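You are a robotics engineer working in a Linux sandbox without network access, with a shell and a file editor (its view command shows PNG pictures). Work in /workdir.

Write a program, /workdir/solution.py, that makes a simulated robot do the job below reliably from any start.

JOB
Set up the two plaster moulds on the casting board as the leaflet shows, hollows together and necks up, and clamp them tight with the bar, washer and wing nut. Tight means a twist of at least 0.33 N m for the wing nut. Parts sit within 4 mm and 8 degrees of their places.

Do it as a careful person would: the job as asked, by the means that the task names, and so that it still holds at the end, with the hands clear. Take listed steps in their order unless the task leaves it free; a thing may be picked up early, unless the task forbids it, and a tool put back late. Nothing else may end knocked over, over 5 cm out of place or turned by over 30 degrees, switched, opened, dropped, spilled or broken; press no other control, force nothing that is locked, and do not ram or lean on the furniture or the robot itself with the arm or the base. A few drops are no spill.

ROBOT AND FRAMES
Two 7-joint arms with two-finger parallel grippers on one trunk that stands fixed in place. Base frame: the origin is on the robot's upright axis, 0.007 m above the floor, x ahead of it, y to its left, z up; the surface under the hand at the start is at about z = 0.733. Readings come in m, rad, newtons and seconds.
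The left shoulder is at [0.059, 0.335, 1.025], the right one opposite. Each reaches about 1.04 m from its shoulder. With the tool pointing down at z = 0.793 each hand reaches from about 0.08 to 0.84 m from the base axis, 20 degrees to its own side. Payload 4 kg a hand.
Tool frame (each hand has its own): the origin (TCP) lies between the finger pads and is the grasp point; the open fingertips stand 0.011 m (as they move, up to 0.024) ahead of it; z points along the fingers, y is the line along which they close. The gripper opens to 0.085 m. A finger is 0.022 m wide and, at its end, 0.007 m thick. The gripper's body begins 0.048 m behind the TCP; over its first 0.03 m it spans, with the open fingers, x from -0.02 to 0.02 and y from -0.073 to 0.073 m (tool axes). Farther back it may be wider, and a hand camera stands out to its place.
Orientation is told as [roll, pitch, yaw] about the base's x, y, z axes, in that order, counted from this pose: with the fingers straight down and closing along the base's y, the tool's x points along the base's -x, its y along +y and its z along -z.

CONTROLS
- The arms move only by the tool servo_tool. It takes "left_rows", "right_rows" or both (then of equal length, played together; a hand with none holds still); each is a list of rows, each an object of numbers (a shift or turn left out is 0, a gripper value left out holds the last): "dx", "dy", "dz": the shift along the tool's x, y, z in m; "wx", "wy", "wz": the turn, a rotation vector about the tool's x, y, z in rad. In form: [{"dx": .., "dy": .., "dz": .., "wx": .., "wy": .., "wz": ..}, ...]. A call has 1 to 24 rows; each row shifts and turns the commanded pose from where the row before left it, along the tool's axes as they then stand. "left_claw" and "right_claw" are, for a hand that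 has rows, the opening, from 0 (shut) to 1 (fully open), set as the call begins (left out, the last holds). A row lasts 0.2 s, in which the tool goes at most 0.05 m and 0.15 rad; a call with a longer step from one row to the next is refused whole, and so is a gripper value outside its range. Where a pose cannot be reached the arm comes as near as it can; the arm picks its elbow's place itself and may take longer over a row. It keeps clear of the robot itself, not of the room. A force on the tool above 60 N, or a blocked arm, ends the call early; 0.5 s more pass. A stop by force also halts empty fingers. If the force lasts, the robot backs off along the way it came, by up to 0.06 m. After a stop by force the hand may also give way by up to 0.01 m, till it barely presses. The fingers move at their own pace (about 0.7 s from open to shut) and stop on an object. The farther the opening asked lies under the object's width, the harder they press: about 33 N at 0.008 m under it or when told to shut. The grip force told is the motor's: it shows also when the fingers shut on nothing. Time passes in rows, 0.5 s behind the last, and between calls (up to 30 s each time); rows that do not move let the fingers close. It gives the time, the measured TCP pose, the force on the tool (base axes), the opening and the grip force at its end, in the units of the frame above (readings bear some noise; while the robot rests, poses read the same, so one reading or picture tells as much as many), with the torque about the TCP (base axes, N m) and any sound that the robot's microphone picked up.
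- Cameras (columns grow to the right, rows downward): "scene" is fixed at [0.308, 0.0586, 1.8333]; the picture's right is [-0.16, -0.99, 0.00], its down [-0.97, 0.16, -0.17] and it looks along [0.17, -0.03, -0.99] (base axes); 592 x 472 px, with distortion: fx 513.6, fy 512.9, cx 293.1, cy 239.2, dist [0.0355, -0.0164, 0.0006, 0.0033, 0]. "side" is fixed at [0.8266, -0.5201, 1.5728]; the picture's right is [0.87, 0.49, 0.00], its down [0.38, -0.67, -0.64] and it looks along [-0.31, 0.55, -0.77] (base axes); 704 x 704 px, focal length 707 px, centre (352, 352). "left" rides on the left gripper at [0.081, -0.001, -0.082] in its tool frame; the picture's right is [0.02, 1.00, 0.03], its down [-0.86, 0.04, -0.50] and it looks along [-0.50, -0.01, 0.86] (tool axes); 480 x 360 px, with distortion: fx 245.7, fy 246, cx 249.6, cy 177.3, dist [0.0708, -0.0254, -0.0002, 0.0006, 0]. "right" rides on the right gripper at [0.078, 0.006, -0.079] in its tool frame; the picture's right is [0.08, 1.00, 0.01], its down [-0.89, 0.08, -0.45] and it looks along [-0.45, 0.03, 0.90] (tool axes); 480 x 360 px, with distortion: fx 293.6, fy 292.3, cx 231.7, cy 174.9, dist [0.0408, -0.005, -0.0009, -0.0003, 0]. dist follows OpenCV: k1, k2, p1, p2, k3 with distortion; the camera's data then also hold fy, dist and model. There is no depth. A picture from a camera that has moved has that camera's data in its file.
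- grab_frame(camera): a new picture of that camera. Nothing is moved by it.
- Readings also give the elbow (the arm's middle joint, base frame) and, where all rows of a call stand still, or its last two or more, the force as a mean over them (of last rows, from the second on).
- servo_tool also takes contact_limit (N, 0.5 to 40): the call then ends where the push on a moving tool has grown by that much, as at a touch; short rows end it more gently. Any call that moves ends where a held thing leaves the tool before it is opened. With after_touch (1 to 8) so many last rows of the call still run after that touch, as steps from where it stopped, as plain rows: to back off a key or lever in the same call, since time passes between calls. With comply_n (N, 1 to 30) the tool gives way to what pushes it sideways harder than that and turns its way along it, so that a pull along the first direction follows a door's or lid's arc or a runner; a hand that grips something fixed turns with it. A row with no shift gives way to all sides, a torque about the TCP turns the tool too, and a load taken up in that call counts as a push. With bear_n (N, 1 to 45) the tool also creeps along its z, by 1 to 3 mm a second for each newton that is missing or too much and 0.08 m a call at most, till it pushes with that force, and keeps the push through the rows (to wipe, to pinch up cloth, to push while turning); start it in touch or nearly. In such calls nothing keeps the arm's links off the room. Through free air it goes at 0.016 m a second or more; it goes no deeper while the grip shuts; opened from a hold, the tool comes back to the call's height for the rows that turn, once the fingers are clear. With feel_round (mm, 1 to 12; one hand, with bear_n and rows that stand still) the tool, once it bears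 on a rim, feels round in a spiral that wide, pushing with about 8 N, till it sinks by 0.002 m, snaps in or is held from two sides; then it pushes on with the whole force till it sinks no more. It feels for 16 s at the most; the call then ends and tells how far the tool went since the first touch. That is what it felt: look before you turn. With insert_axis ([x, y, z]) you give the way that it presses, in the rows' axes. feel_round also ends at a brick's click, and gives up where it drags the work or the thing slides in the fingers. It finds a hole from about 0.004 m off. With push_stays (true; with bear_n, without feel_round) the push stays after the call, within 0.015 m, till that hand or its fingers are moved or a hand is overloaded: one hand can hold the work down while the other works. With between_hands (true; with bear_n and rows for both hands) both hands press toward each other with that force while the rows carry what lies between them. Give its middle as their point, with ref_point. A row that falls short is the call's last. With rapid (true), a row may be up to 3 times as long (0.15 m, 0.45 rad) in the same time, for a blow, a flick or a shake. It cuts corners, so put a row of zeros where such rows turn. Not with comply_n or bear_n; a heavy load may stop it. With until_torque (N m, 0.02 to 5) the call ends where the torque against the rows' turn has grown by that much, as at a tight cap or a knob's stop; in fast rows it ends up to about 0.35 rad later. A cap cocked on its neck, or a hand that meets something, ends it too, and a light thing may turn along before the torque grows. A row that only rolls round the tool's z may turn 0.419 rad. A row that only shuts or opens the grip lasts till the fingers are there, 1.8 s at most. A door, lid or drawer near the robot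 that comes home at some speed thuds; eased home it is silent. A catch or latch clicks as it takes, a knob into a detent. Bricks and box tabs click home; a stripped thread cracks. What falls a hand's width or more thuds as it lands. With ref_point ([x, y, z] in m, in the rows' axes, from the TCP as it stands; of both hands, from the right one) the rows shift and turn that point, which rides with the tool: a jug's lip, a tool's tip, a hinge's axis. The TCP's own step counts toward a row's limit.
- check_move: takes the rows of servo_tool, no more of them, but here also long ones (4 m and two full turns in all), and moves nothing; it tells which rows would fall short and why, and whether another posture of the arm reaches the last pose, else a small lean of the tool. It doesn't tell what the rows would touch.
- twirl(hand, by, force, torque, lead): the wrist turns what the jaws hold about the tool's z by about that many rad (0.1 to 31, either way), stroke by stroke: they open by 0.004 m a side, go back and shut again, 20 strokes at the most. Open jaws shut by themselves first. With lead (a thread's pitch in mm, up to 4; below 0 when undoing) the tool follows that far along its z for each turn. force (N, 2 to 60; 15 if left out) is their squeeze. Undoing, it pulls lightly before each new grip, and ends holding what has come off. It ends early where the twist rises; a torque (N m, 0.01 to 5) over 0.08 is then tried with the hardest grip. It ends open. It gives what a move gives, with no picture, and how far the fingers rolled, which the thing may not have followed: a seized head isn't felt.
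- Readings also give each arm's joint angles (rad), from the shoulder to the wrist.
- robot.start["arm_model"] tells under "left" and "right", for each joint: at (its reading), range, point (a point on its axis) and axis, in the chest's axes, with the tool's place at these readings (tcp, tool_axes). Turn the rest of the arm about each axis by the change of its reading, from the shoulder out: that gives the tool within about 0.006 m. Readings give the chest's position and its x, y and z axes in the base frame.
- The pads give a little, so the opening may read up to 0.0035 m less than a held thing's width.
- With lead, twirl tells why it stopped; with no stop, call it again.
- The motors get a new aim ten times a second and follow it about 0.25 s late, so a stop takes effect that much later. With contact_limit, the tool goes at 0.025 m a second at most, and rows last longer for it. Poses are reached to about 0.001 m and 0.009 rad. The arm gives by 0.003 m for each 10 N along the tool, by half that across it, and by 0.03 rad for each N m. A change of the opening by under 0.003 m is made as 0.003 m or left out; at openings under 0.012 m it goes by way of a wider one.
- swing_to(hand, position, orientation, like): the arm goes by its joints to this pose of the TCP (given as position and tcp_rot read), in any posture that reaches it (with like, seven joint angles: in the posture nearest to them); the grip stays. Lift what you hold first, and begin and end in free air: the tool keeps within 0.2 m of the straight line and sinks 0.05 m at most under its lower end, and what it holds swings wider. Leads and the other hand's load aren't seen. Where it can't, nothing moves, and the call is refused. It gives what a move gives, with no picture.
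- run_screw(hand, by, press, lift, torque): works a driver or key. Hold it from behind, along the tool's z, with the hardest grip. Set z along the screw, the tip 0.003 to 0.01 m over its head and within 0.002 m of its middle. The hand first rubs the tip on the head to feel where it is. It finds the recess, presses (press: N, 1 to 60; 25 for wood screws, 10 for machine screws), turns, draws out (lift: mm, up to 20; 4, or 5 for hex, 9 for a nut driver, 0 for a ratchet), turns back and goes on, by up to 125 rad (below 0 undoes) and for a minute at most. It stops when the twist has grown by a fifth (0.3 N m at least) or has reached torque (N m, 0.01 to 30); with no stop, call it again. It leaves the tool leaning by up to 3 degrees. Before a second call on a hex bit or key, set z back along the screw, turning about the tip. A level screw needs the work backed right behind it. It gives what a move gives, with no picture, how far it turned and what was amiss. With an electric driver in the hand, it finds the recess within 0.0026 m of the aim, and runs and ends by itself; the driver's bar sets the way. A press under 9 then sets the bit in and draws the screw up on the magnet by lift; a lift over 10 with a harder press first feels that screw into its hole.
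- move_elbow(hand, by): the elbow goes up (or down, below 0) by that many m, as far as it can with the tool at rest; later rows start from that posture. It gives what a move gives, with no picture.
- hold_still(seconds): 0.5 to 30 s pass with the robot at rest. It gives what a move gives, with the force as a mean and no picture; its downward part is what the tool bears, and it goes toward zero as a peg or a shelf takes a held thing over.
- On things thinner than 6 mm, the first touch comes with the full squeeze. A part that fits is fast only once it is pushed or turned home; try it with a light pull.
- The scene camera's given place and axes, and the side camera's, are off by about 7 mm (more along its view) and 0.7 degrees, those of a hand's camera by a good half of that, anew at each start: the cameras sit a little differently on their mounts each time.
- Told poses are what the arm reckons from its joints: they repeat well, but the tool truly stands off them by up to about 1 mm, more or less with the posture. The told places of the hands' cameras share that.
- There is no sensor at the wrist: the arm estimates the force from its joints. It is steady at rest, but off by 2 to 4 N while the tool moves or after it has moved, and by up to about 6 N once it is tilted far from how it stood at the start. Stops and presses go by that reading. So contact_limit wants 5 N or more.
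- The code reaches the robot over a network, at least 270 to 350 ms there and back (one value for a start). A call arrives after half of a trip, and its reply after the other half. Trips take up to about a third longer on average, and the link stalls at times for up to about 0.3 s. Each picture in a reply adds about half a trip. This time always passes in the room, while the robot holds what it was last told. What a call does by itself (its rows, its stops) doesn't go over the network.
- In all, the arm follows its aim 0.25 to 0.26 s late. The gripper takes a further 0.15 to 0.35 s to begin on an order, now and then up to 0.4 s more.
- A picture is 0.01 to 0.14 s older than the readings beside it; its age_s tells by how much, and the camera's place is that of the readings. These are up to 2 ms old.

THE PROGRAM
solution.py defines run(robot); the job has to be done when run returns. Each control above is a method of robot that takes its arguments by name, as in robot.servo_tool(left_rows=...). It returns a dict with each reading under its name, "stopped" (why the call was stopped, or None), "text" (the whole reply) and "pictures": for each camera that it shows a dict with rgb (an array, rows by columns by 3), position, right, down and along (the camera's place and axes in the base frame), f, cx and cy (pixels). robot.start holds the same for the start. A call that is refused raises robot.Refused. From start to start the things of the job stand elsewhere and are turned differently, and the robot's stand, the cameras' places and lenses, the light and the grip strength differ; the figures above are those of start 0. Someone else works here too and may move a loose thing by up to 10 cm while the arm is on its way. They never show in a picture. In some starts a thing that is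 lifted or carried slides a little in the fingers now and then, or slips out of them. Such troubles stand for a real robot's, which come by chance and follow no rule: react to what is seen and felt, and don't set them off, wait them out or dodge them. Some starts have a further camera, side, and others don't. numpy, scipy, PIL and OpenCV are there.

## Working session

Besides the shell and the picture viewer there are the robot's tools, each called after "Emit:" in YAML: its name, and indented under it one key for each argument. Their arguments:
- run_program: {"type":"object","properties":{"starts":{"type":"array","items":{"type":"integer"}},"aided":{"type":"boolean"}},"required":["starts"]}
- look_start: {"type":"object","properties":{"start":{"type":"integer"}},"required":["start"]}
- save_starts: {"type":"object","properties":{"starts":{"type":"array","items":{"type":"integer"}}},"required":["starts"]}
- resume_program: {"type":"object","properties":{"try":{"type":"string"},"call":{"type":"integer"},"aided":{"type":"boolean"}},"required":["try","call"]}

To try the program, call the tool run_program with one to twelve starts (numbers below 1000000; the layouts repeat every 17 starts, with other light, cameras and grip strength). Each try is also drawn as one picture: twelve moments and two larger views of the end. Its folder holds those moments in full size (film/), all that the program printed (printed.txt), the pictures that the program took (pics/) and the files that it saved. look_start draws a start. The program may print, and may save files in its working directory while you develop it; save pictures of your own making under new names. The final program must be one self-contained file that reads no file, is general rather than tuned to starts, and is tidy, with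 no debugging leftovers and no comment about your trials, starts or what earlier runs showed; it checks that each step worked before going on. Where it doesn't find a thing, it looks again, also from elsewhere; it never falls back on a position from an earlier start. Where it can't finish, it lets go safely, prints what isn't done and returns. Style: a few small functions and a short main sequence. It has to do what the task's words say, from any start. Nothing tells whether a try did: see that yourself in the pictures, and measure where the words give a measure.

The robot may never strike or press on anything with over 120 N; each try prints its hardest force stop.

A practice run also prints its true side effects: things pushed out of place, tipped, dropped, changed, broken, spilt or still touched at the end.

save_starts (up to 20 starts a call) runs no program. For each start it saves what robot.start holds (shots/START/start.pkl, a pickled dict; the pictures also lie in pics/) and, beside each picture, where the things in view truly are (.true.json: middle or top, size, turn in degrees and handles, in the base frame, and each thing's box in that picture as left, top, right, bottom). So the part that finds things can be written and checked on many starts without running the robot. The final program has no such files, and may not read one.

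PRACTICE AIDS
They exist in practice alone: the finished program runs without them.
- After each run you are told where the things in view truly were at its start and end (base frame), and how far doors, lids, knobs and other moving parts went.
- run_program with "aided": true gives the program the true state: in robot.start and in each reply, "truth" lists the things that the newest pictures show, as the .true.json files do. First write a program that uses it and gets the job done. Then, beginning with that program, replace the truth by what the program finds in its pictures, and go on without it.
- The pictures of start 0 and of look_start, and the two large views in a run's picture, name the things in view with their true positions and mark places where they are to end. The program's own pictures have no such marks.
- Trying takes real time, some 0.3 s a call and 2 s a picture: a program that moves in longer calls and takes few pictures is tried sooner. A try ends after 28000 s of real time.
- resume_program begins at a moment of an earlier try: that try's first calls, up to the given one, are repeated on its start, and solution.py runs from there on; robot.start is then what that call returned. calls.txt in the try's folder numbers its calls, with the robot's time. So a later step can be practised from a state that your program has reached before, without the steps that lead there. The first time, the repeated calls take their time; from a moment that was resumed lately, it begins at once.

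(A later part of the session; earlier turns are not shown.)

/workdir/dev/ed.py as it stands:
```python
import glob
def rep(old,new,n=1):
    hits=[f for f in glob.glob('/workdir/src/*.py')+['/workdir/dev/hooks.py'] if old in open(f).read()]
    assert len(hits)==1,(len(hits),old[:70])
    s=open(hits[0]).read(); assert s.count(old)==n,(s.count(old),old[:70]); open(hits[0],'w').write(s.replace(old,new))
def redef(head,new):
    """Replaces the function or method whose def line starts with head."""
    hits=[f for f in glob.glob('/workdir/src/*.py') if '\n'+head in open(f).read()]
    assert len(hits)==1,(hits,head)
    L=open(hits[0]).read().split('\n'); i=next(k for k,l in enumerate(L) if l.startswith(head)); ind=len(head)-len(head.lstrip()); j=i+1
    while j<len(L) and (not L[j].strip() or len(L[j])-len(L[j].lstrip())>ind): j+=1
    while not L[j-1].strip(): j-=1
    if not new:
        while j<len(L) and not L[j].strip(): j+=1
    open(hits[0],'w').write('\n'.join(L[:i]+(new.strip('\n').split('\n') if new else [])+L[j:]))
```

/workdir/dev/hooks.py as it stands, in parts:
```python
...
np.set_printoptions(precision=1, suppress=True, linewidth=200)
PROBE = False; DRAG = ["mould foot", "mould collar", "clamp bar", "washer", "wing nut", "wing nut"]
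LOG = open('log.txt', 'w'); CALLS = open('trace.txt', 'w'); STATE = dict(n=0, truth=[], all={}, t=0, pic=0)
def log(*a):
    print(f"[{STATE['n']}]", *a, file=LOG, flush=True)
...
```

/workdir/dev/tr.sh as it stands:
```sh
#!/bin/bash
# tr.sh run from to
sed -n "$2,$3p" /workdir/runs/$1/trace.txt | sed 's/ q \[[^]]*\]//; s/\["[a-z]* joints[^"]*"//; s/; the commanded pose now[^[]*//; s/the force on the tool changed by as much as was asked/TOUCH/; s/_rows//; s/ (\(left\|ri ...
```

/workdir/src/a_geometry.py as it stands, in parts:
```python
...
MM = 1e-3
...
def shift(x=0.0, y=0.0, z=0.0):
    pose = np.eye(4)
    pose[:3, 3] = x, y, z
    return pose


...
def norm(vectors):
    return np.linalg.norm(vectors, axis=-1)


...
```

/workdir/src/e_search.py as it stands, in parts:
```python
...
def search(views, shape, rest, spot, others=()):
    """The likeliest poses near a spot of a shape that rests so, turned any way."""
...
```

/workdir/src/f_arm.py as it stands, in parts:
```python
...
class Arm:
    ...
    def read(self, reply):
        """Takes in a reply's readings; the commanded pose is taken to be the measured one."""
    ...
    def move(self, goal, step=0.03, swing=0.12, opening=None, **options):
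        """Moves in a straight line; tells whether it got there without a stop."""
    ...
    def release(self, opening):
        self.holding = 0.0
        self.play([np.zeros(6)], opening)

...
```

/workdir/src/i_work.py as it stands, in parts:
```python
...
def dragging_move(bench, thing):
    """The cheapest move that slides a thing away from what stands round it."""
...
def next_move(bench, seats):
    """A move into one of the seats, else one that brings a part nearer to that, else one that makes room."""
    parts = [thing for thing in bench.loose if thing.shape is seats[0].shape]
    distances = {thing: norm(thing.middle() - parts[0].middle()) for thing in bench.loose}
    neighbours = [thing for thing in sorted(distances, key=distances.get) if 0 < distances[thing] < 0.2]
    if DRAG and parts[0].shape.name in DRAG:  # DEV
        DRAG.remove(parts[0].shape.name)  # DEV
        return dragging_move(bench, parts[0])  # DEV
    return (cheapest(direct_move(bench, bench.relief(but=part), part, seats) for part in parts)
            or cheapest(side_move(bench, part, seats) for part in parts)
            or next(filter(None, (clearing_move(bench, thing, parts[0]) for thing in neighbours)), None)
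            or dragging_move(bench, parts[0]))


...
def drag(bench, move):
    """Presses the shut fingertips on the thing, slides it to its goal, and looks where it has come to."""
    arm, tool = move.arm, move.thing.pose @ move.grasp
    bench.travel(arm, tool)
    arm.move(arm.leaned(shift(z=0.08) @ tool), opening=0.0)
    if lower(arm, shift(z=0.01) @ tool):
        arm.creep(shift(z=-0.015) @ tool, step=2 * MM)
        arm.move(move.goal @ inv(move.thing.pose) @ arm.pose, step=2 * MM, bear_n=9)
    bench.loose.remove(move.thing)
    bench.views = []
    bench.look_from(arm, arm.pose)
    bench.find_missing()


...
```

Emit:
run_program:
  starts: [155,159,160,161,162,163,164,165]
  aided: true

```text
start 155: the program ran to its end; ended at 1097 s after 435 calls; force stops 0; side effects: none; picture: runs/030_start155/film.png
truly, at the start (base frame, m): casting board middle [0.572, 0.028, 0.82], turned -90.0 degrees; mould foot middle [0.376, 0.239, 0.75], turned 90.0 degrees; mould collar middle [0.475, 0.254, 0.754], turned -122.0 degrees; mould half middle [0.344, 0.337, 0.778], turned 6.0 degrees; mould half middle [0.669, 0.33, 0.778], turned -142.0 degrees; mould foot middle [0.534, -0.208, 0.75], turned 158.0 degrees; mould collar middle [0.584, -0.311, 0.754], turned 41.0 degrees; mould half middle [0.458, -0.183, 0.778], turned 168.0 degrees; mould half middle [0.664, -0.19, 0.778], turned -106.0 degrees; clamp bar middle [0.43, 0.06, 0.744], turned -94.0 degrees; thrust washer middle [0.674, 0.012, 0.742], turned -166.0 degrees; wing nut middle [0.728, 0.059, 0.744], turned 56.0 degrees
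truly, at the end (base frame, m): casting board middle [0.573, 0.027, 0.82], turned -90.0 degrees; mould foot middle [0.574, 0.088, 0.769], turned -91.0 degrees; mould collar middle [0.574, 0.088, 0.859], turned -91.0 degrees; mould half middle [0.573, 0.07, 0.812], turned -91.0 degrees; mould half middle [0.573, -0.052, 0.811], turned -90.0 degrees; mould foot middle [0.573, -0.035, 0.769], turned 90.0 degrees; mould collar middle [0.572, -0.034, 0.859], turned 90.0 degrees; mould half middle [0.574, 0.106, 0.812], turned 89.0 degrees; mould half middle [0.573, -0.017, 0.811], turned 90.0 degrees; clamp bar middle [0.572, 0.026, 0.873], turned -90.0 degrees; thrust washer middle [0.572, 0.027, 0.884], turned 13.0 degrees; wing nut middle [0.573, 0.027, 0.899], turned 92.0 degrees
Done: both moulds are set up and clamped tight.

start 159: the program ran to its end; ended at 1291 s after 490 calls; force stops 0; side effects: none; picture: runs/030_start159/film.png
truly, at the start (base frame, m): casting board middle [0.556, -0.106, 0.824], turned -86.0 degrees; mould foot middle [0.379, 0.123, 0.752], turned 93.0 degrees; mould collar middle [0.664, 0.273, 0.756], turned 171.0 degrees; mould half middle [0.718, -0.011, 0.781], turned -67.0 degrees; mould half middle [0.594, 0.163, 0.781], turned -39.0 degrees; mould foot middle [0.722, -0.164, 0.752], turned 89.0 degrees; mould collar middle [0.356, -0.312, 0.756], turned -138.0 degrees; mould half middle [0.566, -0.452, 0.781], turned 172.0 degrees; mould half middle [0.436, -0.353, 0.781], turned 118.0 degrees; clamp bar middle [0.376, -0.074, 0.746], turned -109.0 degrees; thrust washer middle [0.456, 0.033, 0.744], turned -157.0 degrees; wing nut middle [0.45, -0.085, 0.746], turned -92.0 degrees
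truly, at the end (base frame, m): casting board middle [0.556, -0.106, 0.824], turned -86.0 degrees; mould foot middle [0.561, -0.17, 0.771], turned 94.0 degrees; mould collar middle [0.553, -0.042, 0.864], turned 94.0 degrees; mould half middle [0.554, -0.06, 0.816], turned -86.0 degrees; mould half middle [0.552, -0.024, 0.816], turned 94.0 degrees; mould foot middle [0.553, -0.042, 0.771], turned 94.0 degrees; mould collar middle [0.561, -0.17, 0.865], turned -86.0 degrees; mould half middle [0.56, -0.152, 0.816], turned 94.0 degrees; mould half middle [0.563, -0.188, 0.816], turned -86.0 degrees; clamp bar middle [0.556, -0.105, 0.879], turned 94.0 degrees; thrust washer middle [0.557, -0.106, 0.891], turned -63.0 degrees; wing nut middle [0.556, -0.106, 0.906], turned 69.0 degrees
Done: both moulds are set up and clamped tight.

start 160: the program ran to its end; ended at 1142 s after 457 calls; force stops 0; side effects: none; picture: runs/030_start160/film.png
truly, at the start (base frame, m): casting board middle [0.543, 0.052, 0.822], turned -109.0 degrees; mould foot middle [0.728, -0.258, 0.751], turned 171.0 degrees; mould collar middle [0.355, -0.163, 0.755], turned 100.0 degrees; mould half middle [0.661, -0.065, 0.779], turned -157.0 degrees; mould half middle [0.377, 0.296, 0.779], turned -52.0 degrees; mould foot middle [0.66, 0.363, 0.751], turned 32.0 degrees; mould collar middle [0.48, 0.352, 0.755], turned 160.0 degrees; mould half middle [0.46, -0.107, 0.779], turned -43.0 degrees; mould half middle [0.543, -0.183, 0.779], turned 91.0 degrees; clamp bar middle [0.397, 0.02, 0.745], turned -95.0 degrees; thrust washer middle [0.694, 0.292, 0.742], turned 0.0 degrees; wing nut middle [0.412, 0.172, 0.745], turned -93.0 degrees
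truly, at the end (base frame, m): casting board middle [0.543, 0.052, 0.822], turned -109.0 degrees; mould foot middle [0.522, -0.009, 0.77], turned 71.0 degrees; mould collar middle [0.565, 0.111, 0.862], turned 71.0 degrees; mould half middle [0.516, -0.026, 0.814], turned -109.0 degrees; mould half middle [0.558, 0.093, 0.814], turned -109.0 degrees; mould foot middle [0.564, 0.111, 0.77], turned 71.0 degrees; mould collar middle [0.522, -0.009, 0.862], turned 71.0 degrees; mould half middle [0.57, 0.128, 0.814], turned 71.0 degrees; mould half middle [0.528, 0.008, 0.814], turned 71.0 degrees; clamp bar middle [0.544, 0.051, 0.877], turned -109.0 degrees; thrust washer middle [0.544, 0.052, 0.888], turned 71.0 degrees; wing nut middle [0.543, 0.052, 0.903], turned 147.0 degrees; number twelve tile middle [0.364, -0.865, 0.767], turned -93.0 degrees
Done: both moulds are set up and clamped tight.

start 161: the program ran to its end; ended at 1143 s after 458 calls; force stops 0; side effects: none; picture: runs/030_start161/film.png
truly, at the start (base frame, m): casting board middle [0.543, 0.103, 0.828], turned -104.0 degrees; mould foot middle [0.607, 0.263, 0.758], turned -32.0 degrees; mould collar middle [0.649, -0.112, 0.762], turned 172.0 degrees; mould half middle [0.691, 0.24, 0.786], turned -149.0 degrees; mould half middle [0.502, 0.391, 0.786], turned -159.0 degrees; mould foot middle [0.673, -0.279, 0.758], turned 138.0 degrees; mould collar middle [0.469, 0.275, 0.762], turned -126.0 degrees; mould half middle [0.716, 0.141, 0.786], turned 3.0 degrees; mould half middle [0.525, -0.093, 0.786], turned -63.0 degrees; clamp bar middle [0.427, -0.047, 0.753], turned -66.0 degrees; thrust washer middle [0.397, 0.164, 0.75], turned -3.0 degrees; wing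 nut middle [0.527, -0.242, 0.752], turned -19.0 degrees
truly, at the end (base frame, m): casting board middle [0.543, 0.103, 0.828], turned -104.0 degrees; mould foot middle [0.529, 0.043, 0.777], turned -104.0 degrees; mould collar middle [0.529, 0.043, 0.866], turned 75.0 degrees; mould half middle [0.533, 0.059, 0.819], turned 75.0 degrees; mould half middle [0.554, 0.146, 0.819], turned -105.0 degrees; mould foot middle [0.558, 0.163, 0.777], turned 76.0 degrees; mould collar middle [0.559, 0.163, 0.867], turned -105.0 degrees; mould half middle [0.524, 0.025, 0.819], turned -105.0 degrees; mould half middle [0.563, 0.18, 0.82], turned 75.0 degrees; clamp bar middle [0.543, 0.103, 0.881], turned -104.0 degrees; thrust washer middle [0.544, 0.103, 0.891], turned 73.0 degrees; wing nut middle [0.543, 0.103, 0.907], turned 146.0 degrees
Done: both moulds are set up and clamped tight.

start 162: the program ran to its end; ended at 1435 s after 568 calls; force stops 0; side effects: none; picture: runs/030_start162/film.png
truly, at the start (base frame, m): casting board middle [0.481, 0.02, 0.833], turned -120.0 degrees; mould foot middle [0.409, -0.252, 0.757], turned -97.0 degrees; mould collar middle [0.625, 0.23, 0.762], turned -2.0 degrees; mould half middle [0.521, 0.251, 0.787], turned -77.0 degrees; mould half middle [0.559, 0.406, 0.787], turned 147.0 degrees; mould foot middle [0.643, 0.007, 0.757], turned 25.0 degrees; mould collar middle [0.329, 0.27, 0.762], turned 92.0 degrees; mould half middle [0.646, -0.231, 0.787], turned -43.0 degrees; mould half middle [0.547, -0.174, 0.787], turned -134.0 degrees; clamp bar middle [0.311, -0.08, 0.751], turned -98.0 degrees; thrust washer middle [0.296, 0.137, 0.749], turned -129.0 degrees; wing nut middle [0.641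, 0.108, 0.751], turned 125.0 degrees; leaflet middle [0.814, 0.026, 0.877], turned -89.0 degrees
truly, at the end (base frame, m): casting board middle [0.482, 0.02, 0.833], turned -120.0 degrees; mould foot middle [0.45, -0.038, 0.777], turned -119.0 degrees; mould collar middle [0.451, -0.038, 0.874], turned 61.0 degrees; mould half middle [0.507, 0.061, 0.824], turned -120.0 degrees; mould half middle [0.526, 0.094, 0.824], turned 60.0 degrees; mould foot middle [0.516, 0.078, 0.778], turned 60.0 degrees; mould collar middle [0.517, 0.077, 0.874], turned 60.0 degrees; mould half middle [0.46, -0.021, 0.824], turned 61.0 degrees; mould half middle [0.441, -0.055, 0.823], turned -119.0 degrees; clamp bar middle [0.483, 0.02, 0.89], turned -120.0 degrees; thrust washer middle [0.482, 0.02, 0.901], turned -68.0 degrees; wing nut middle [0.482, 0.02, 0.918], turned -129.0 degrees
Done: both moulds are set up and clamped tight.

start 163: the program ran to its end; ended at 1155 s after 407 calls; force stops 0; side effects: cm nut on the floor; picture: runs/030_start163/film.png
truly, at the start (base frame, m): casting board middle [0.495, 0.075, 0.841], turned -86.0 degrees; mould foot middle [0.631, 0.392, 0.762], turned 105.0 degrees; mould collar middle [0.376, -0.014, 0.766], turned 65.0 degrees; mould half middle [0.623, 0.029, 0.793], turned -75.0 degrees; mould half middle [0.578, 0.283, 0.793], turned 84.0 degrees; mould foot middle [0.643, -0.183, 0.762], turned -109.0 degrees; mould collar middle [0.411, 0.285, 0.766], turned -66.0 degrees; mould half middle [0.369, -0.159, 0.793], turned -176.0 degrees; mould half middle [0.462, -0.268, 0.793], turned 54.0 degrees; clamp bar middle [0.303, 0.095, 0.755], turned -98.0 degrees; thrust washer middle [0.623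, -0.042, 0.752], turned -177.0 degrees; wing nut middle [0.284, -0.114, 0.755], turned -81.0 degrees
truly, at the end (base frame, m): casting board middle [0.495, 0.075, 0.841], turned -86.0 degrees; mould foot middle [0.491, 0.145, 0.783], turned 94.0 degrees; mould collar middle [0.501, 0.005, 0.885], turned 95.0 degrees; mould half middle [0.499, 0.025, 0.832], turned 95.0 degrees; mould half middle [0.49, 0.165, 0.832], turned 93.0 degrees; mould foot middle [0.501, 0.006, 0.783], turned -86.0 degrees; mould collar middle [0.491, 0.145, 0.885], turned -86.0 degrees; mould half middle [0.502, -0.015, 0.832], turned -85.0 degrees; mould half middle [0.492, 0.125, 0.832], turned -87.0 degrees; clamp bar middle [0.496, 0.074, 0.902], turned -87.0 degrees; thrust washer middle [0.496, 0.076, 0.914], turned -146.0 degrees; wing nut middle [0.81, -0.24, 0.016], turned 50.0 degrees
Not done, as a wing nut is nowhere to be seen. Still to do: wing nut, tightening.

start 164: the program ran to its end; ended at 1363 s after 532 calls; force stops 0; side effects: none; picture: runs/030_start164/film.png
truly, at the start (base frame, m): casting board middle [0.477, -0.018, 0.833], turned -81.0 degrees; mould foot middle [0.605, 0.084, 0.757], turned 56.0 degrees; mould collar middle [0.352, 0.242, 0.762], turned -52.0 degrees; mould half middle [0.46, 0.386, 0.787], turned 34.0 degrees; mould half middle [0.493, 0.264, 0.787], turned 78.0 degrees; mould foot middle [0.276, -0.343, 0.757], turned -110.0 degrees; mould collar middle [0.45, -0.364, 0.762], turned 57.0 degrees; mould half middle [0.432, -0.22, 0.787], turned -75.0 degrees; mould half middle [0.58, -0.323, 0.787], turned -68.0 degrees; clamp bar middle [0.333, -0.064, 0.751], turned 89.0 degrees; thrust washer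 middle [0.428, 0.157, 0.749], turned 89.0 degrees; wing nut middle [0.263, 0.031, 0.751], turned -86.0 degrees; leaflet middle [0.784, 0.012, 0.877], turned -91.0 degrees
truly, at the end (base frame, m): casting board middle [0.478, -0.017, 0.833], turned -81.0 degrees; mould foot middle [0.487, -0.084, 0.777], turned 98.0 degrees; mould collar middle [0.469, 0.05, 0.875], turned -81.0 degrees; mould half middle [0.465, 0.07, 0.824], turned 99.0 degrees; mould half middle [0.491, -0.103, 0.824], turned -82.0 degrees; mould foot middle [0.468, 0.05, 0.777], turned -81.0 degrees; mould collar middle [0.487, -0.084, 0.875], turned 99.0 degrees; mould half middle [0.471, 0.031, 0.824], turned -81.0 degrees; mould half middle [0.485, -0.065, 0.824], turned 98.0 degrees; clamp bar middle [0.478, -0.017, 0.891], turned 97.0 degrees; thrust washer middle [0.477, -0.016, 0.903], turned 2.0 degrees; wing nut middle [0.478, -0.017, 0.919], turned -97.0 degrees
Done: both moulds are set up and clamped tight.

start 165: the program ran to its end; ended at 1483 s after 581 calls; force stops 0; side effects: none; picture: runs/030_start165/film.png
truly, at the start (base frame, m): casting board middle [0.576, 0.069, 0.837], turned -89.0 degrees; mould foot middle [0.48, -0.153, 0.761], turned 108.0 degrees; mould collar middle [0.528, 0.483, 0.766], turned 120.0 degrees; mould half middle [0.708, 0.199, 0.791], turned 98.0 degrees; mould half middle [0.533, 0.299, 0.791], turned 62.0 degrees; mould foot middle [0.428, -0.298, 0.761], turned -75.0 degrees; mould collar middle [0.407, 0.366, 0.766], turned 43.0 degrees; mould half middle [0.656, -0.302, 0.791], turned -31.0 degrees; mould half middle [0.658, -0.197, 0.791], turned 90.0 degrees; clamp bar middle [0.388, -0.027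, 0.755], turned -89.0 degrees; thrust washer middle [0.372, 0.17, 0.752], turned 21.0 degrees; wing nut middle [0.556, -0.134, 0.755], turned -81.0 degrees
truly, at the end (base frame, m): casting board middle [0.576, 0.069, 0.837], turned -90.0 degrees; mould foot middle [0.577, 0.001, 0.781], turned 91.0 degrees; mould collar middle [0.576, 0.001, 0.879], turned 91.0 degrees; mould half middle [0.577, 0.021, 0.828], turned 91.0 degrees; mould half middle [0.576, 0.117, 0.828], turned -90.0 degrees; mould foot middle [0.575, 0.137, 0.781], turned 91.0 degrees; mould collar middle [0.575, 0.137, 0.88], turned 91.0 degrees; mould half middle [0.575, 0.157, 0.828], turned 91.0 degrees; mould half middle [0.577, -0.018, 0.828], turned -90.0 degrees; clamp bar middle [0.575, 0.069, 0.895], turned -90.0 degrees; thrust washer middle [0.576, 0.069, 0.907], turned 124.0 degrees; wing nut middle [0.576, 0.069, 0.924], turned -141.0 degrees
Done: both moulds are set up and clamped tight.
```

```bash
cd /workdir; cat /tmp/drop.txt; python3 - <<'E'
import glob,re,numpy as np
for d in sorted(glob.glob('runs/030*/log.txt')):
    L=open(d).read().split('\n'); o=''
    for i,l in enumerate(L):
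        if 'MOVE' in l and ' w 0 ' in l:
            name=re.search(r'(foot|half|collar|bar|washer|nut)',l).group(1); a,b=[np.array(x.split(),float) for x in re.findall(r'(?:from|to) \[([-\d. ]+)\]',l)]
            f=next((x for x in L[i:] if 'found' in x and name in x),None)
            if f: p=np.array(re.search(r' \[([-\d. ]+)\]',f).group(1).split(),float); o+=f" {name} moved {np.linalg.norm((p-a)[:2]):.0f} off {np.linalg.norm((p-b)[:2]):.0f} {f.split()[-1]} +{int(f[1:f.index(']')])-int(l[1:l.index(']')])}|"
            else: o+=f' {name} LOST'
    print(d[9:17],o)
E
tail -32 runs/030_start163/log.txt | cut -c1-160
```

```text
slow 8 half [-0.    0.   -1.    0.83] side 45
slow 9 half [-0.    0.   -1.    0.83] side 132
slow 11 collar [-0.    0.   -1.    0.78] side 48
slow 12 collar [-0.    0.   -1.    0.78] side 41
14 nut clear 6 at [ 0.71 -0.03] up -0.15 board frame [-111.  -90.] yaw 88 leaflet frame [-95. -35.]
15 nut clear 6 at [0.26 0.02] up -0.15 board frame [-28.  81.] yaw -55 leaflet frame [-449.   56.]
15 nut clear 6 at [0.26 0.  ] up -0.15 board frame [-42.  86.] yaw 10 leaflet frame [-451.   40.]
16 washer clear 6 at [0.67 0.06] up 0.00 board frame [  3. 127.] yaw -114 leaflet frame [-19. -34.]
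foot {'seat': 4, 'side': 13}
half {'seat': 20, 'side': 14}
collar {'side': 12, 'seat': 4, 'clear': 1}
bar {'side': 27, 'seat': 24}
washer {'seat': 27, 'side': 22, 'drag': 1, 'none': 1}
nut {'side': 28, 'drag': 12, 'seat': 8, 'none': 3}
start155  foot moved 40 off 1 0.0/0 +11| collar moved 39 off 2 0.0/0 +12| bar moved 39 off 2 0.0/0 +11| washer moved 35 off 5 0.0/0 +11| nut moved 26 off 19 0.0/0 +11| nut moved 31 off 9 0.0/0 +10|
start159  foot moved 39 off 1 0.0/0 +10| collar moved 40 off 3 0.0/0 +11| bar moved 39 off 2 0.0/0 +12| washer moved 37 off 3 0.0/0 +11| nut moved 35 off 5 98.5/98 +11| nut moved 35 off 7 98.5/98 +10|
start160  foot moved 37 off 3 0.0/0 +10| collar moved 39 off 1 0.0/0 +11| bar moved 39 off 2 0.0/0 +11| washer moved 36 off 4 0.0/0 +11| nut moved 43 off 8 98.5/98 +10| nut moved 38 off 2 98.5/98 +10|
start161  foot moved 41 off 2 0.0/0 +11| collar moved 40 off 2 0.0/0 +12| bar moved 39 off 3 0.0/0 +11| washer moved 39 off 1 0.0/0 +11| nut moved 33 off 8 98.5/98 +11| nut moved 36 off 5 98.5/98 +10|
start162  foot moved 36 off 4 0.0/0 +10| collar moved 39 off 2 0.0/0 +12| bar moved 37 off 4 0.0/0 +12| washer moved 41 off 4 0.0/0 +12| nut moved 47 off 7 98.5/98 +10| nut moved 20 off 20 98.5/98 +10| nut moved 35 off 6 98.5/98 +11|
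start163  foot moved 38 off 2 0.0/0 +11| collar moved 39 off 1 0.0/0 +13| bar moved 31 off 9 0.0/0 +11| washer moved 39 off 3 0.0/0 +12| nut LOST
start164  foot moved 37 off 3 0.0/0 +10| collar moved 40 off 1 0.0/0 +13| bar moved 40 off 2 0.0/0 +12| washer moved 15 off 25 90.0/90 +11| nut moved 44 off 6 98.5/98 +10| nut moved 30 off 10 98.5/98 +10|
start165  foot moved 42 off 2 0.0/0 +10| collar moved 38 off 3 0.0/0 +12| bar moved 39 off 3 0.0/0 +11| washer moved 41 off 2 0.0/0 +11| nut moved 42 off 3 98.5/98 +11| nut moved 40 off 2 98.5/98 +10|
[251]        err [-0.4  0.4 -0.5] yaw -0.3 tilt 0.2/0
[251]    track 0.67 err [0.2 0.1 0.6] yaw -0.4 tilt 0.0/0
[254]    held clamp bar share 0.90 [-0.4 -0.4  0.3  0.6  2.7 -2.5]
[254]        err [ 0.1  0.1 -0. ] yaw -0.2 tilt 0.2/0
[254]    track 0.67 err [0.2 0.1 0.6] yaw -0.5 tilt 0.0/0
[256]    over seat -0.5 None
[259]    seated clamp bar 0.60 [-0.7 -0.7 -0.3  0.1  3.1 -3.1] goal err [-0.8  1.1  0.1] yaw 0.5 tilt 0.0/0
[259] MOVE washer right SIDE cost 2.08 from [622.5 -41.9 781.9] to [657.2 -61.9 781.9] tilts [-0. -0.] w 0 gap 9 cpu 79
[271]   found washer [657.7 -58.7 753. ] 0.69/0.63 err [0.7 1.3 1. ] yaw 0.0 tilt 0.0/0
[271] MOVE washer right seat cost 0.00 from [657.7 -58.7 773.7] to [495.2  75.1 935.4] tilts [-0. -0.] w 29 gap 9 cpu 80
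[273]    review washer 0.67 (0.67 0.65) moved 2.0 err [ 2.  -0.2  1. ] yaw 0.0 tilt 0.0/0
[275]    review washer 0.76 (0.55 0.51) moved 2.4 err [-0.4 -0.2  1. ] yaw 0.0 tilt 0.0/0
[277]    review washer 0.68 (0.68 0.53) moved 0.3 err [-0.3 -0.4  0.9] yaw 0.0 tilt 0.0/0
[284] DROPPED
[306]   found washer [610.4  -7.  752.7] 0.62/0.64 err [0.4 1.  0.7] yaw 0.0 tilt 0.0/0
[306] MOVE washer left seat cost 0.00 from [610.4  -7.  773.4] to [495.2  75.1 935.4] tilts [-0.  0.] w 29 gap 9 cpu 84
[309]    review washer 0.65 (0.65 0.61) moved 3.0 err [-2.5  0.4  0.6] yaw 0.0 tilt 0.0/0
[311]    review washer 0.59 (0.40 0.44) moved 2.7 err [ 0.2 -0.   0.6] yaw 0.0 tilt 0.0/0
[313]    review washer 0.74 (0.74 0.50) moved 0.6 err [0.8 0.2 0.6] yaw 0.0 tilt 0.0/0
[321]    held washer share 0.71 [-1.5  0.1 -0.8 -0.3 -0.8  0. ]
[321]        err [-0.6 -0.5 -0.4] yaw -0.0 tilt 0.1/0
[321]    track 0.61 err [0.7 0.  0.6] yaw -0.2 tilt 0.0/0
[324]    held washer share 0.69 [-1.1  0.1  0.9 -0.2 -1.4 -0.1]
[324]        err [ 0.3 -2.2 -2. ] yaw 0.0 tilt 0.0/0
[324]    track 0.65 err [0.7 0.  0.7] yaw -0.1 tilt 0.0/0
[326]    over seat -1.7 None
[329]    seated washer 0.72 [ 0.8  0.2 -0.1  0.  -0.2 -0. ] goal err [-0.3 -1.   0.7] yaw 0.0 tilt 0.0/0
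[329] MOVE wing nut left SIDE cost 6.12 from [ 284.6 -114.   794. ] to [ 323.3 -103.6  794. ] tilts [-0. -0.] w 0 gap 9 cpu 85
[369] propped?
[386] propped?
[403] propped?
[407] END cpu 538
```

View /workdir/runs/030_start163/film.png

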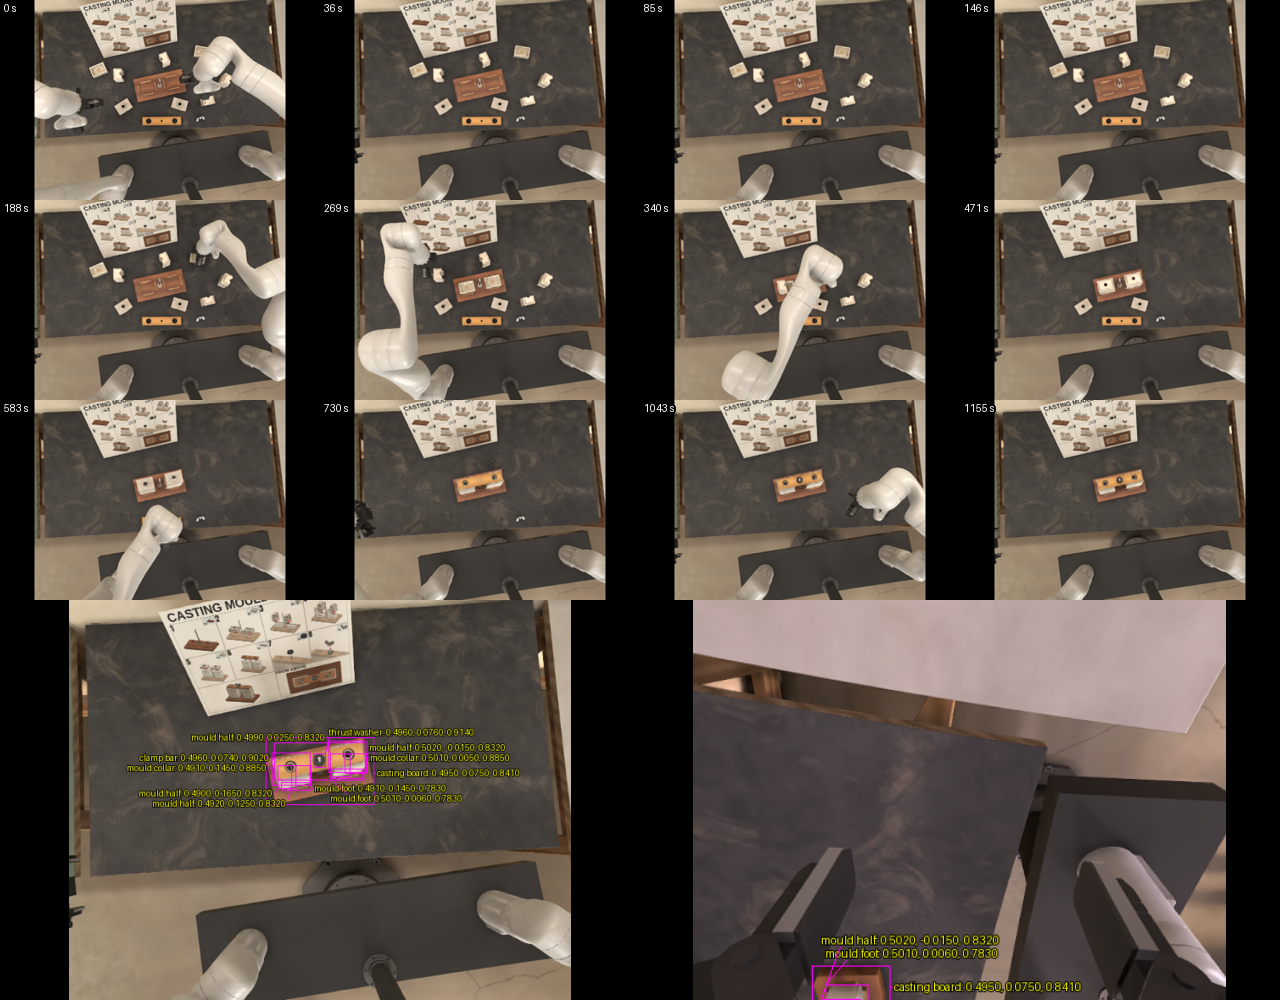

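```bash
cd /workdir && bash dev/tr.sh 030_start163 331 340 400; n=$(grep -E "MOVE wing nut.* w 0 " runs/030_start155/log.txt | head -1 | sed 's/^\[\([0-9]*\)\].*/\1/'); bash dev/tr.sh 030_start155 $((n+4)) $((n+8)) 400;  n=$(grep -E "MOVE washer.* w 0 " runs/030_start164/log.txt | head -1 | sed 's/^\[\([0-9]*\)\].*/\1/'); bash dev/tr.sh 030_start164 $((n+4)) $((n+8)) 400; grep -h "MOVE.* w 0 " runs/030*/log.txt | grep -c "tilts \[-\?0\. *-\?0\.\]"; grep -A3 "MOVE washer.* w 0" runs/030_start164/log.txt | cut -c1-150; grep "found washer" runs/030_start164/log.txt
```

```text
331 servo {left: (4, [0.2, 0.1, 113.5, 0.0, 4.0, 3.0]), left_claw: 0.0} -> t826 [ 283.9 -114.   873.2] F [-0.3, -0.7, -0.3] T [0.01, 0.09, 0.09] o 0.0 g 28.3  ]
332 servo {left: (4, [-0.4, -0.1, 69.6, 2.0, 0.0, -2.5]), contact_limit: 7} -> t830 [ 284.2 -113.7  803.8] F [1.4, 0.1, 0.0] T [-0.16, 0.23, 0.07] o 0.0 g 29.2  ]
333 servo {left: (13, [-0.2, -0.1, 24.9, -1.5, -1.0, 1.5]), contact_limit: 7} -> t833 [ 285.6 -115.   792.8] F [0.8, 0.9, 2.8] T [-0.22, -0.09, 0.07] o 0.0 g 28.5 stopped in row 10: TOUCH
334 servo {left: (20, [-38.7, 10.3, -0.1, -0.0, 0.0, 0.0]), bear_n: 9} -> t837 [ 319.5 -106.2  786.4] F [-5.7, -0.2, 10.4] T [-0.03, -0.03, 0.15] o 0.0 g 43.8  ]
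335 servo {left: (3, [0.2, -0.1, -30.0, -0.0, 0.0, 0.0])} -> t839 [ 322.6 -104.2  811.8] F [-0.8, -0.4, -0.4] T [-0.09, -0.08, 0.03] o 0.0 g 43.6  ]
336 servo {left: (6, [4.1, -2.1, -175.7, 8.0, 2.0, -0.0])} -> t841 [ 318.  -105.1  987. ] F [-1.0, -0.8, -1.1] T [-0.09, -0.14, 0.07] o 0.0 g 44.3  ]
337 swing {hand: left} -> t842 [ 319.7 -106.4  987.3] F [0.0, -0.3, -0.4] T [-0.05, -0.02, 0.17] o 0.0 g 43.8  []
338 servo {left: (1, [0.0, 0.0, 0.0, 0.0, 0.0, 0.0]), left_claw: 1.0} -> t844 [ 319.7 -106.3  987.4] F [0.0, -0.1, -0.3] T [-0.07, -0.01, 0.17] o 0.0851 g 0.1  , heard: thud, thud]
339 look {camera: left}
340 swing {hand: left} -> t858 [ 369.6  503.3 1062.5] F [0.9, -0.1, 0.2] T [-0.13, 0.13, 0.16] o 0.0851 g 0.1  []
295 servo {left: (4, [-13.7, 0.1, 68.5, 3.0, -3.0, -2.6]), contact_limit: 7} -> t762 [725.5  62.7 790.4] F [-0.5, -1.2, 0.9] T [0.28, -0.25, 0.22] o 0.0 g 71.3  ]
296 servo {left: (13, [-4.8, 0.1, 24.6, -0.2, 0.0, 0.8]), contact_limit: 7} -> t764 [726.7  62.2 781.3] F [-1.9, 1.1, -0.7] T [-0.15, -0.38, 0.15] o 0.0 g 71.9 stopped in row 10: TOUCH
297 servo {left: (20, [19.5, 34.7, 4.0, 0.0, 0.0, -0.0]), bear_n: 9} -> t769 [708.   24.5 764.4] F [-2.2, -0.8, -0.7] T [0.26, -0.55, 0.25] o 0.0 g 71.3  ]
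298 servo {left: (3, [6.0, 0.0, -29.4, 0.0, 0.0, -0.0])} -> t771 [707.5  24.7 794.8] F [-1.6, -1.0, -1.2] T [0.12, -0.37, 0.3] o 0.0 g 71.2  ]
299 servo {left: (6, [32.3, -0.2, -158.0, -0.0, -1.0, 0.0])} -> t773 [708.1  24.4 956. ] F [-0.2, -1.4, -0.7] T [0.17, -0.14, 0.23] o 0.0 g 71.3  ]
262 servo {left: (4, [-0.4, 0.5, 69.8, -1.5, -1.5, 2.7]), contact_limit: 7} -> t693 [427.3 158.2 786.3] F [-0.8, -0.7, 0.5] T [0.02, -0.28, 0.36] o 0.0 g 29.0  ]
263 servo {left: (13, [-0.2, 0.3, 24.9, -2.5, -1.5, 2.7]), contact_limit: 7} -> t696 [427.5 158.2 776.8] F [-1.4, -0.7, 0.3] T [0.21, -0.3, 0.2] o 0.0 g 28.7 stopped in row 8: TOUCH
264 servo {left: (21, [28.4, -28.1, 0.2, -0.0, -0.0, -0.0]), bear_n: 9} -> t701 [419.7 194.1 767.9] F [0.0, -5.8, 8.3] T [0.06, -0.31, 0.28] o 0.0 g 28.8  ]
265 servo {left: (3, [-0.1, 0.2, -30.0, 0.0, 0.0, -0.0])} -> t702 [418.9 197.2 794.2] F [-0.2, -0.8, -2.9] T [0.15, -0.25, 0.32] o 0.0 g 29.0  ]
266 servo {left: (7, [-2.2, 2.6, -180.4, -9.0, -4.0, -0.0])} -> t704 [419.5 193.9 974.9] F [-1.2, -0.7, 0.4] T [-0.01, -0.32, 0.13] o 0.0 g 28.7  ]
45
[258] MOVE washer left SIDE cost 2.06 from [427.6 157.6 776.5] to [417.3 196.3 776.5] tilts [-0. -0.] w 0 gap 9 cpu 71
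[269]   found washer [423.8 172.3 757.7] 0.78/0.77 err [-0.2  1.3 -0.3] yaw 0.0 tilt 90.0/90
[269] MOVE washer left SIDE cost 0.31 from [421.9 179.5 776.9] to [484.4 261.7 777.2] tilts [-20.  18.] w 28 gap 9 cpu 74
[271]    review washer 0.82 (0.82 0.81) moved 0.6 err [-0.6  1.3 -0.4] yaw -0.0 tilt 90.0/90
[31]   found washer [427.6 157.6 747.8] 0.52/0.52 err [-0.4  0.6 -1.2] yaw -0.0 tilt 0.0/0
[269]   found washer [423.8 172.3 757.7] 0.78/0.77 err [-0.2  1.3 -0.3] yaw 0.0 tilt 90.0/90
[286]   found washer [483.7 263.1 748.2] 0.74/0.66 err [-0.3  0.1 -0.8] yaw 0.0 tilt 0.0/0
```

```bash
cd /workdir && python3 - <<'E'
exec(open('/workdir/dev/ed.py').read())
rep('''    if DRAG and parts[0].shape.name in DRAG:  # DEV
        DRAG.remove(parts[0].shape.name)  # DEV
        return dragging_move(bench, parts[0])  # DEV
''','')
rep('; DRAG = ["mould foot", "mould collar", "clamp bar", "washer", "wing nut", "wing nut"]','')
rep('''step=2 * MM, bear_n=9)
''','''step=2 * MM, bear_n=7)
    arm.move(shift(z=0.012) @ arm.pose)
    arm.release(0.02)       # frees what may have caught between the fingers before they rise
''')
E
grep -c "BOARD GONE" runs/0[23]*/log.txt | grep -v ":0"; grep -E "MOVE|BOARD|track|seated|DROP" runs/027_start143/log.txt | head -20 | cut -c1-140; python3 dev/digest.py 030 60 | grep -v -E "found| w 0 |REFUSED swing" | cut -c1-170
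```

```text
runs/027_start143/log.txt:1
runs/029_start159/log.txt:2
[49] MOVE mould foot right seat cost 0.05 from [ 734.  -258.4  768.3] to [564.  117.6 787.7] tilts [0. 0.] w 52 gap 9 cpu 35
[61]    track 0.81 err [-0.5  1.1  0.4] yaw 0.4 tilt 0.0/0
[64]    track 0.73 err [-0.4  0.7  0.4] yaw 0.5 tilt 0.0/0
[69]    seated mould foot 0.91 [ 0.  -0.  -0.1 -0.1 -1.5 -0.9] goal err [-0.4 -0.2 -0.4] yaw 0.5 tilt 0.0/0
[69] MOVE mould foot left seat cost 0.06 from [657.9 363.2 768.7] to [522.1  -8.4 787.7] tilts [-5. -5.] w 52 gap 9 cpu 38
[84]    track 0.77 err [-0.2  0.7  0.4] yaw 0.5 tilt 0.0/0
[87]    track 0.71 err [-0.6  0.7  0.4] yaw 0.6 tilt 0.0/0
[92]    seated mould foot 0.74 [ 0.2 -0.5 -0.2  0.2  0.2 -0.1] goal err [-0.6  0.6 -0.4] yaw 0.6 tilt 0.0/0
[92] MOVE mould half right seat cost 0.00 from [ 544.  -182.1  809.9] to [528.2  10.  845.1] tilts [-0. -0.] w 52 gap 9 cpu 40
[107]    track 0.79 err [ 0.3  0.7 -0.4] yaw 0.4 tilt 0.0/0
[110]    track 0.81 err [ 0.3  0.7 -0.4] yaw 0.5 tilt 0.0/0
[115]    seated mould half 0.73 [ 0.3  0.  -0.   0.3 -1.4 -0.3] goal err [ 0.2  0.1 -0.3] yaw 0.5 tilt 0.0/0
[115] MOVE mould half left seat cost 0.00 from [376.4 296.5 810.2] to [568.4 130.2 845.1] tilts [ 0. -0.] w 52 gap 9 cpu 43
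[127] DROPPED
[148] MOVE mould half left seat cost 0.00 from [ 459.9 -107.1  810.3] to [568.4 130.2 845.1] tilts [-0.  0.] w 52 gap 9 cpu 61
[159] DROPPED
[179] MOVE mould half right seat cost 0.14 from [661.4 -64.1 810.2] to [568.4 130.2 845.1] tilts [-0. -0.] w 52 gap 9 cpu 79
[191]    track 0.85 err [-0.3  0.4 -0.4] yaw 0.4 tilt 0.0/0
[194]    track 0.84 err [-0.2  0.4 -0.4] yaw 0.5 tilt 0.0/0
[199]    seated mould half 0.70 [ 0.2  0.5  0.1  0.7 -0.3  2.9] goal err [ 0.6  0.8 -0.3] yaw -0.5 tilt 0.0/0
030_start155 moves 17 [435] END cpu 84 strokes 13 [0.04, 0.16, 0.73] sounds [] short 0
030_start159 moves 26 [490] END cpu 126 strokes 13 [0.01, 0.11, 0.76] sounds [] short 0
  not picked: [238] MOVE clamp bar right seat cost 0.05 from [ 402.9 -106.6  764.4] to [ 555.8 -112.5  897.6] tilts [ 0. -0.] w 41 gap 9 cp
  not picked: [241] MOVE clamp bar right seat cost 0.05 from [ 403.  -107.7  764.3] to [ 555.8 -112.5  897.6] tilts [-0.  0.] w 41 gap 9 cp
  not picked: [243] MOVE clamp bar left seat cost 0.05 from [ 402.4 -108.   764.4] to [ 555.1 -102.5  897.6] tilts [0. 0.] w 41 gap 9 cpu 1
  not picked: [246] MOVE clamp bar left seat cost 0.05 from [ 402.6 -106.7  764.3] to [ 555.1 -102.5  897.6] tilts [-0. -0.] w 41 gap 9 cpu
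  not picked: [248] MOVE clamp bar right seat cost 0.31 from [ 404.7 -102.4  766.3] to [ 555.4 -107.5  899.6] tilts [ 0. -0.] w 41 gap 9 cp
  not picked: [251] MOVE clamp bar right seat cost 0.30 from [ 402.7 -107.8  764.2] to [ 555.8 -112.5  897.6] tilts [-0.  0.] w 41 gap 9 cp
  not picked: [255] MOVE clamp bar left seat cost 0.30 from [ 402.8 -107.8  764.6] to [ 555.1 -102.5  897.6] tilts [0. 0.] w 41 gap 9 cpu 1
  not picked: [260] MOVE clamp bar left seat cost 0.30 from [ 402.8 -106.9  764.5] to [ 555.1 -102.5  897.6] tilts [-0. -0.] w 41 gap 9 cpu
030_start160 moves 18 [457] END cpu 95 strokes 13 [0.02, 0.03, 0.69] sounds [] short 0
030_start161 moves 18 [458] END cpu 94 strokes 13 [0.03, 0.07, 0.74] sounds [] short 0
030_start162 moves 22 [568] END cpu 133 strokes 14 [0.03, 0.18, 0.81] sounds [('346', "heard: thud', 'stopped in row 3 (left hand): "), ('391', "heard: thud', 'stopped (l
  [56]    held mould foot share 0.85 [-0.5  0.3  3.1 -1.3 25.5  1.9]
  [100]    held mould half share 0.75 [-0.3 -0.1  5.9 -1.3  0.8 -0.9]
  [144]    held mould half share 0.47 [-0.1 -0.2  5.4 -0.3  5.8 -0.7]
  [217]    held mould collar share 0.71 [-0.9  0.2  8.   1.7 -4.6  0.3]
  [237] MOVE clamp bar left SIDE cost 2.00 from [335.7 -95.1 769.5] to [472.  265.6 769.4] tilts [0. 0.] w 42 gap 9 cpu 75
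  [346] DROPPED
  [391] DROPPED
  not picked: [378] MOVE wing nut left SIDE cost 0.51 from [561.4 193.6 768.4] to [595.7 266.9 768.4] tilts [-1.5 -1.5] w 45 gap 9 cpu 109
030_start163 moves 16 [407] END cpu 538 strokes 0 [] sounds [('284', "heard: thud', 'stopped (right hand): the held"), ('338', "heard: thud, thud'")] short 0
  [103]    held mould half share 0.71 [ -0.    0.3   3.6  -1.6 -12.    0.5]
  [144]    held mould half share 0.82 [-0.2  0.2  6.  -0.   0.7 -0. ]
  [284] DROPPED
  not picked: [271] MOVE washer right seat cost 0.00 from [657.7 -58.7 773.7] to [495.2  75.1 935.4] tilts [-0. -0.] w 29 gap 9 cpu 80
  [369] propped?
  [386] propped?
  [403] propped?
030_start164 moves 22 [532] END cpu 96 strokes 16 [0.09, 0.14, 0.7] sounds [] short 0
  [269] MOVE washer left SIDE cost 0.31 from [421.9 179.5 776.9] to [484.4 261.7 777.2] tilts [-20.  18.] w 28 gap 9 cpu 74
  not picked: [330] MOVE wing nut left SIDE cost 1.54 from [320.    4.9 768.6] to [494.4 242.9 768.9] tilts [-23.5  55.2] w 45 gap 9 cpu 81
  [346]    review wing nut 0.82 (0.77 0.59) moved 12.3 err [ 0.5  1.2 -0.4] yaw -0.9 tilt 115.0/115
  not picked: [341] MOVE wing nut right SIDE cost 1.54 from [319.8   4.7 768.8] to [548.7 233.4 768.9] tilts [-23.5  55.2] w 45 gap 9 cpu 8
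  [406]    over seat 2.2 stopped in row 7 
030_start165 moves 21 [581] END cpu 162 strokes 15 [0.04, 0.27, 0.82] sounds [('409', "heard: thud', 'stopped (left hand): the held ")] short 0
  [73] DROPPED
  not picked: [61] MOVE mould foot right seat cost 0.22 from [ 426.8 -292.   778.3] to [574.9 140.6 798.9] tilts [-0.  0.] w 55 gap 9 cpu 4
  [151] DROPPED
  not picked: [140] MOVE mould half left seat cost 0.00 from [532.5 299.1 822.8] to [574.6 156.4 859.7] tilts [ 0. -0.] w 55 gap 9 cpu 68
  [211]    held mould half share 0.43 [-0.1 -0.1  5.   0.   9.1 -0.5]
  [216] MOVE mould half left SIDE cost 1.10 from [542.7 379.5 774.2] to [601.1 327.2 819.5] tilts [ 40. -50.] w 55 gap 9 cpu 104
  [302]    held mould collar share 0.71 [-0.6 -0.2  5.4 -0.3 -6.8 -1.6]
  [409] DROPPED
  not picked: [395] MOVE wing nut left SIDE cost 1.46 from [ 575.1 -201.6  773.2] to [531.9 337.  775.1] tilts [ 38.5 -40.3] w 45 gap 9 cpu
  [455]    held wing nut share 0.65 [-0.9  0.1  2.6  0.2  1.1 -0.6]
```

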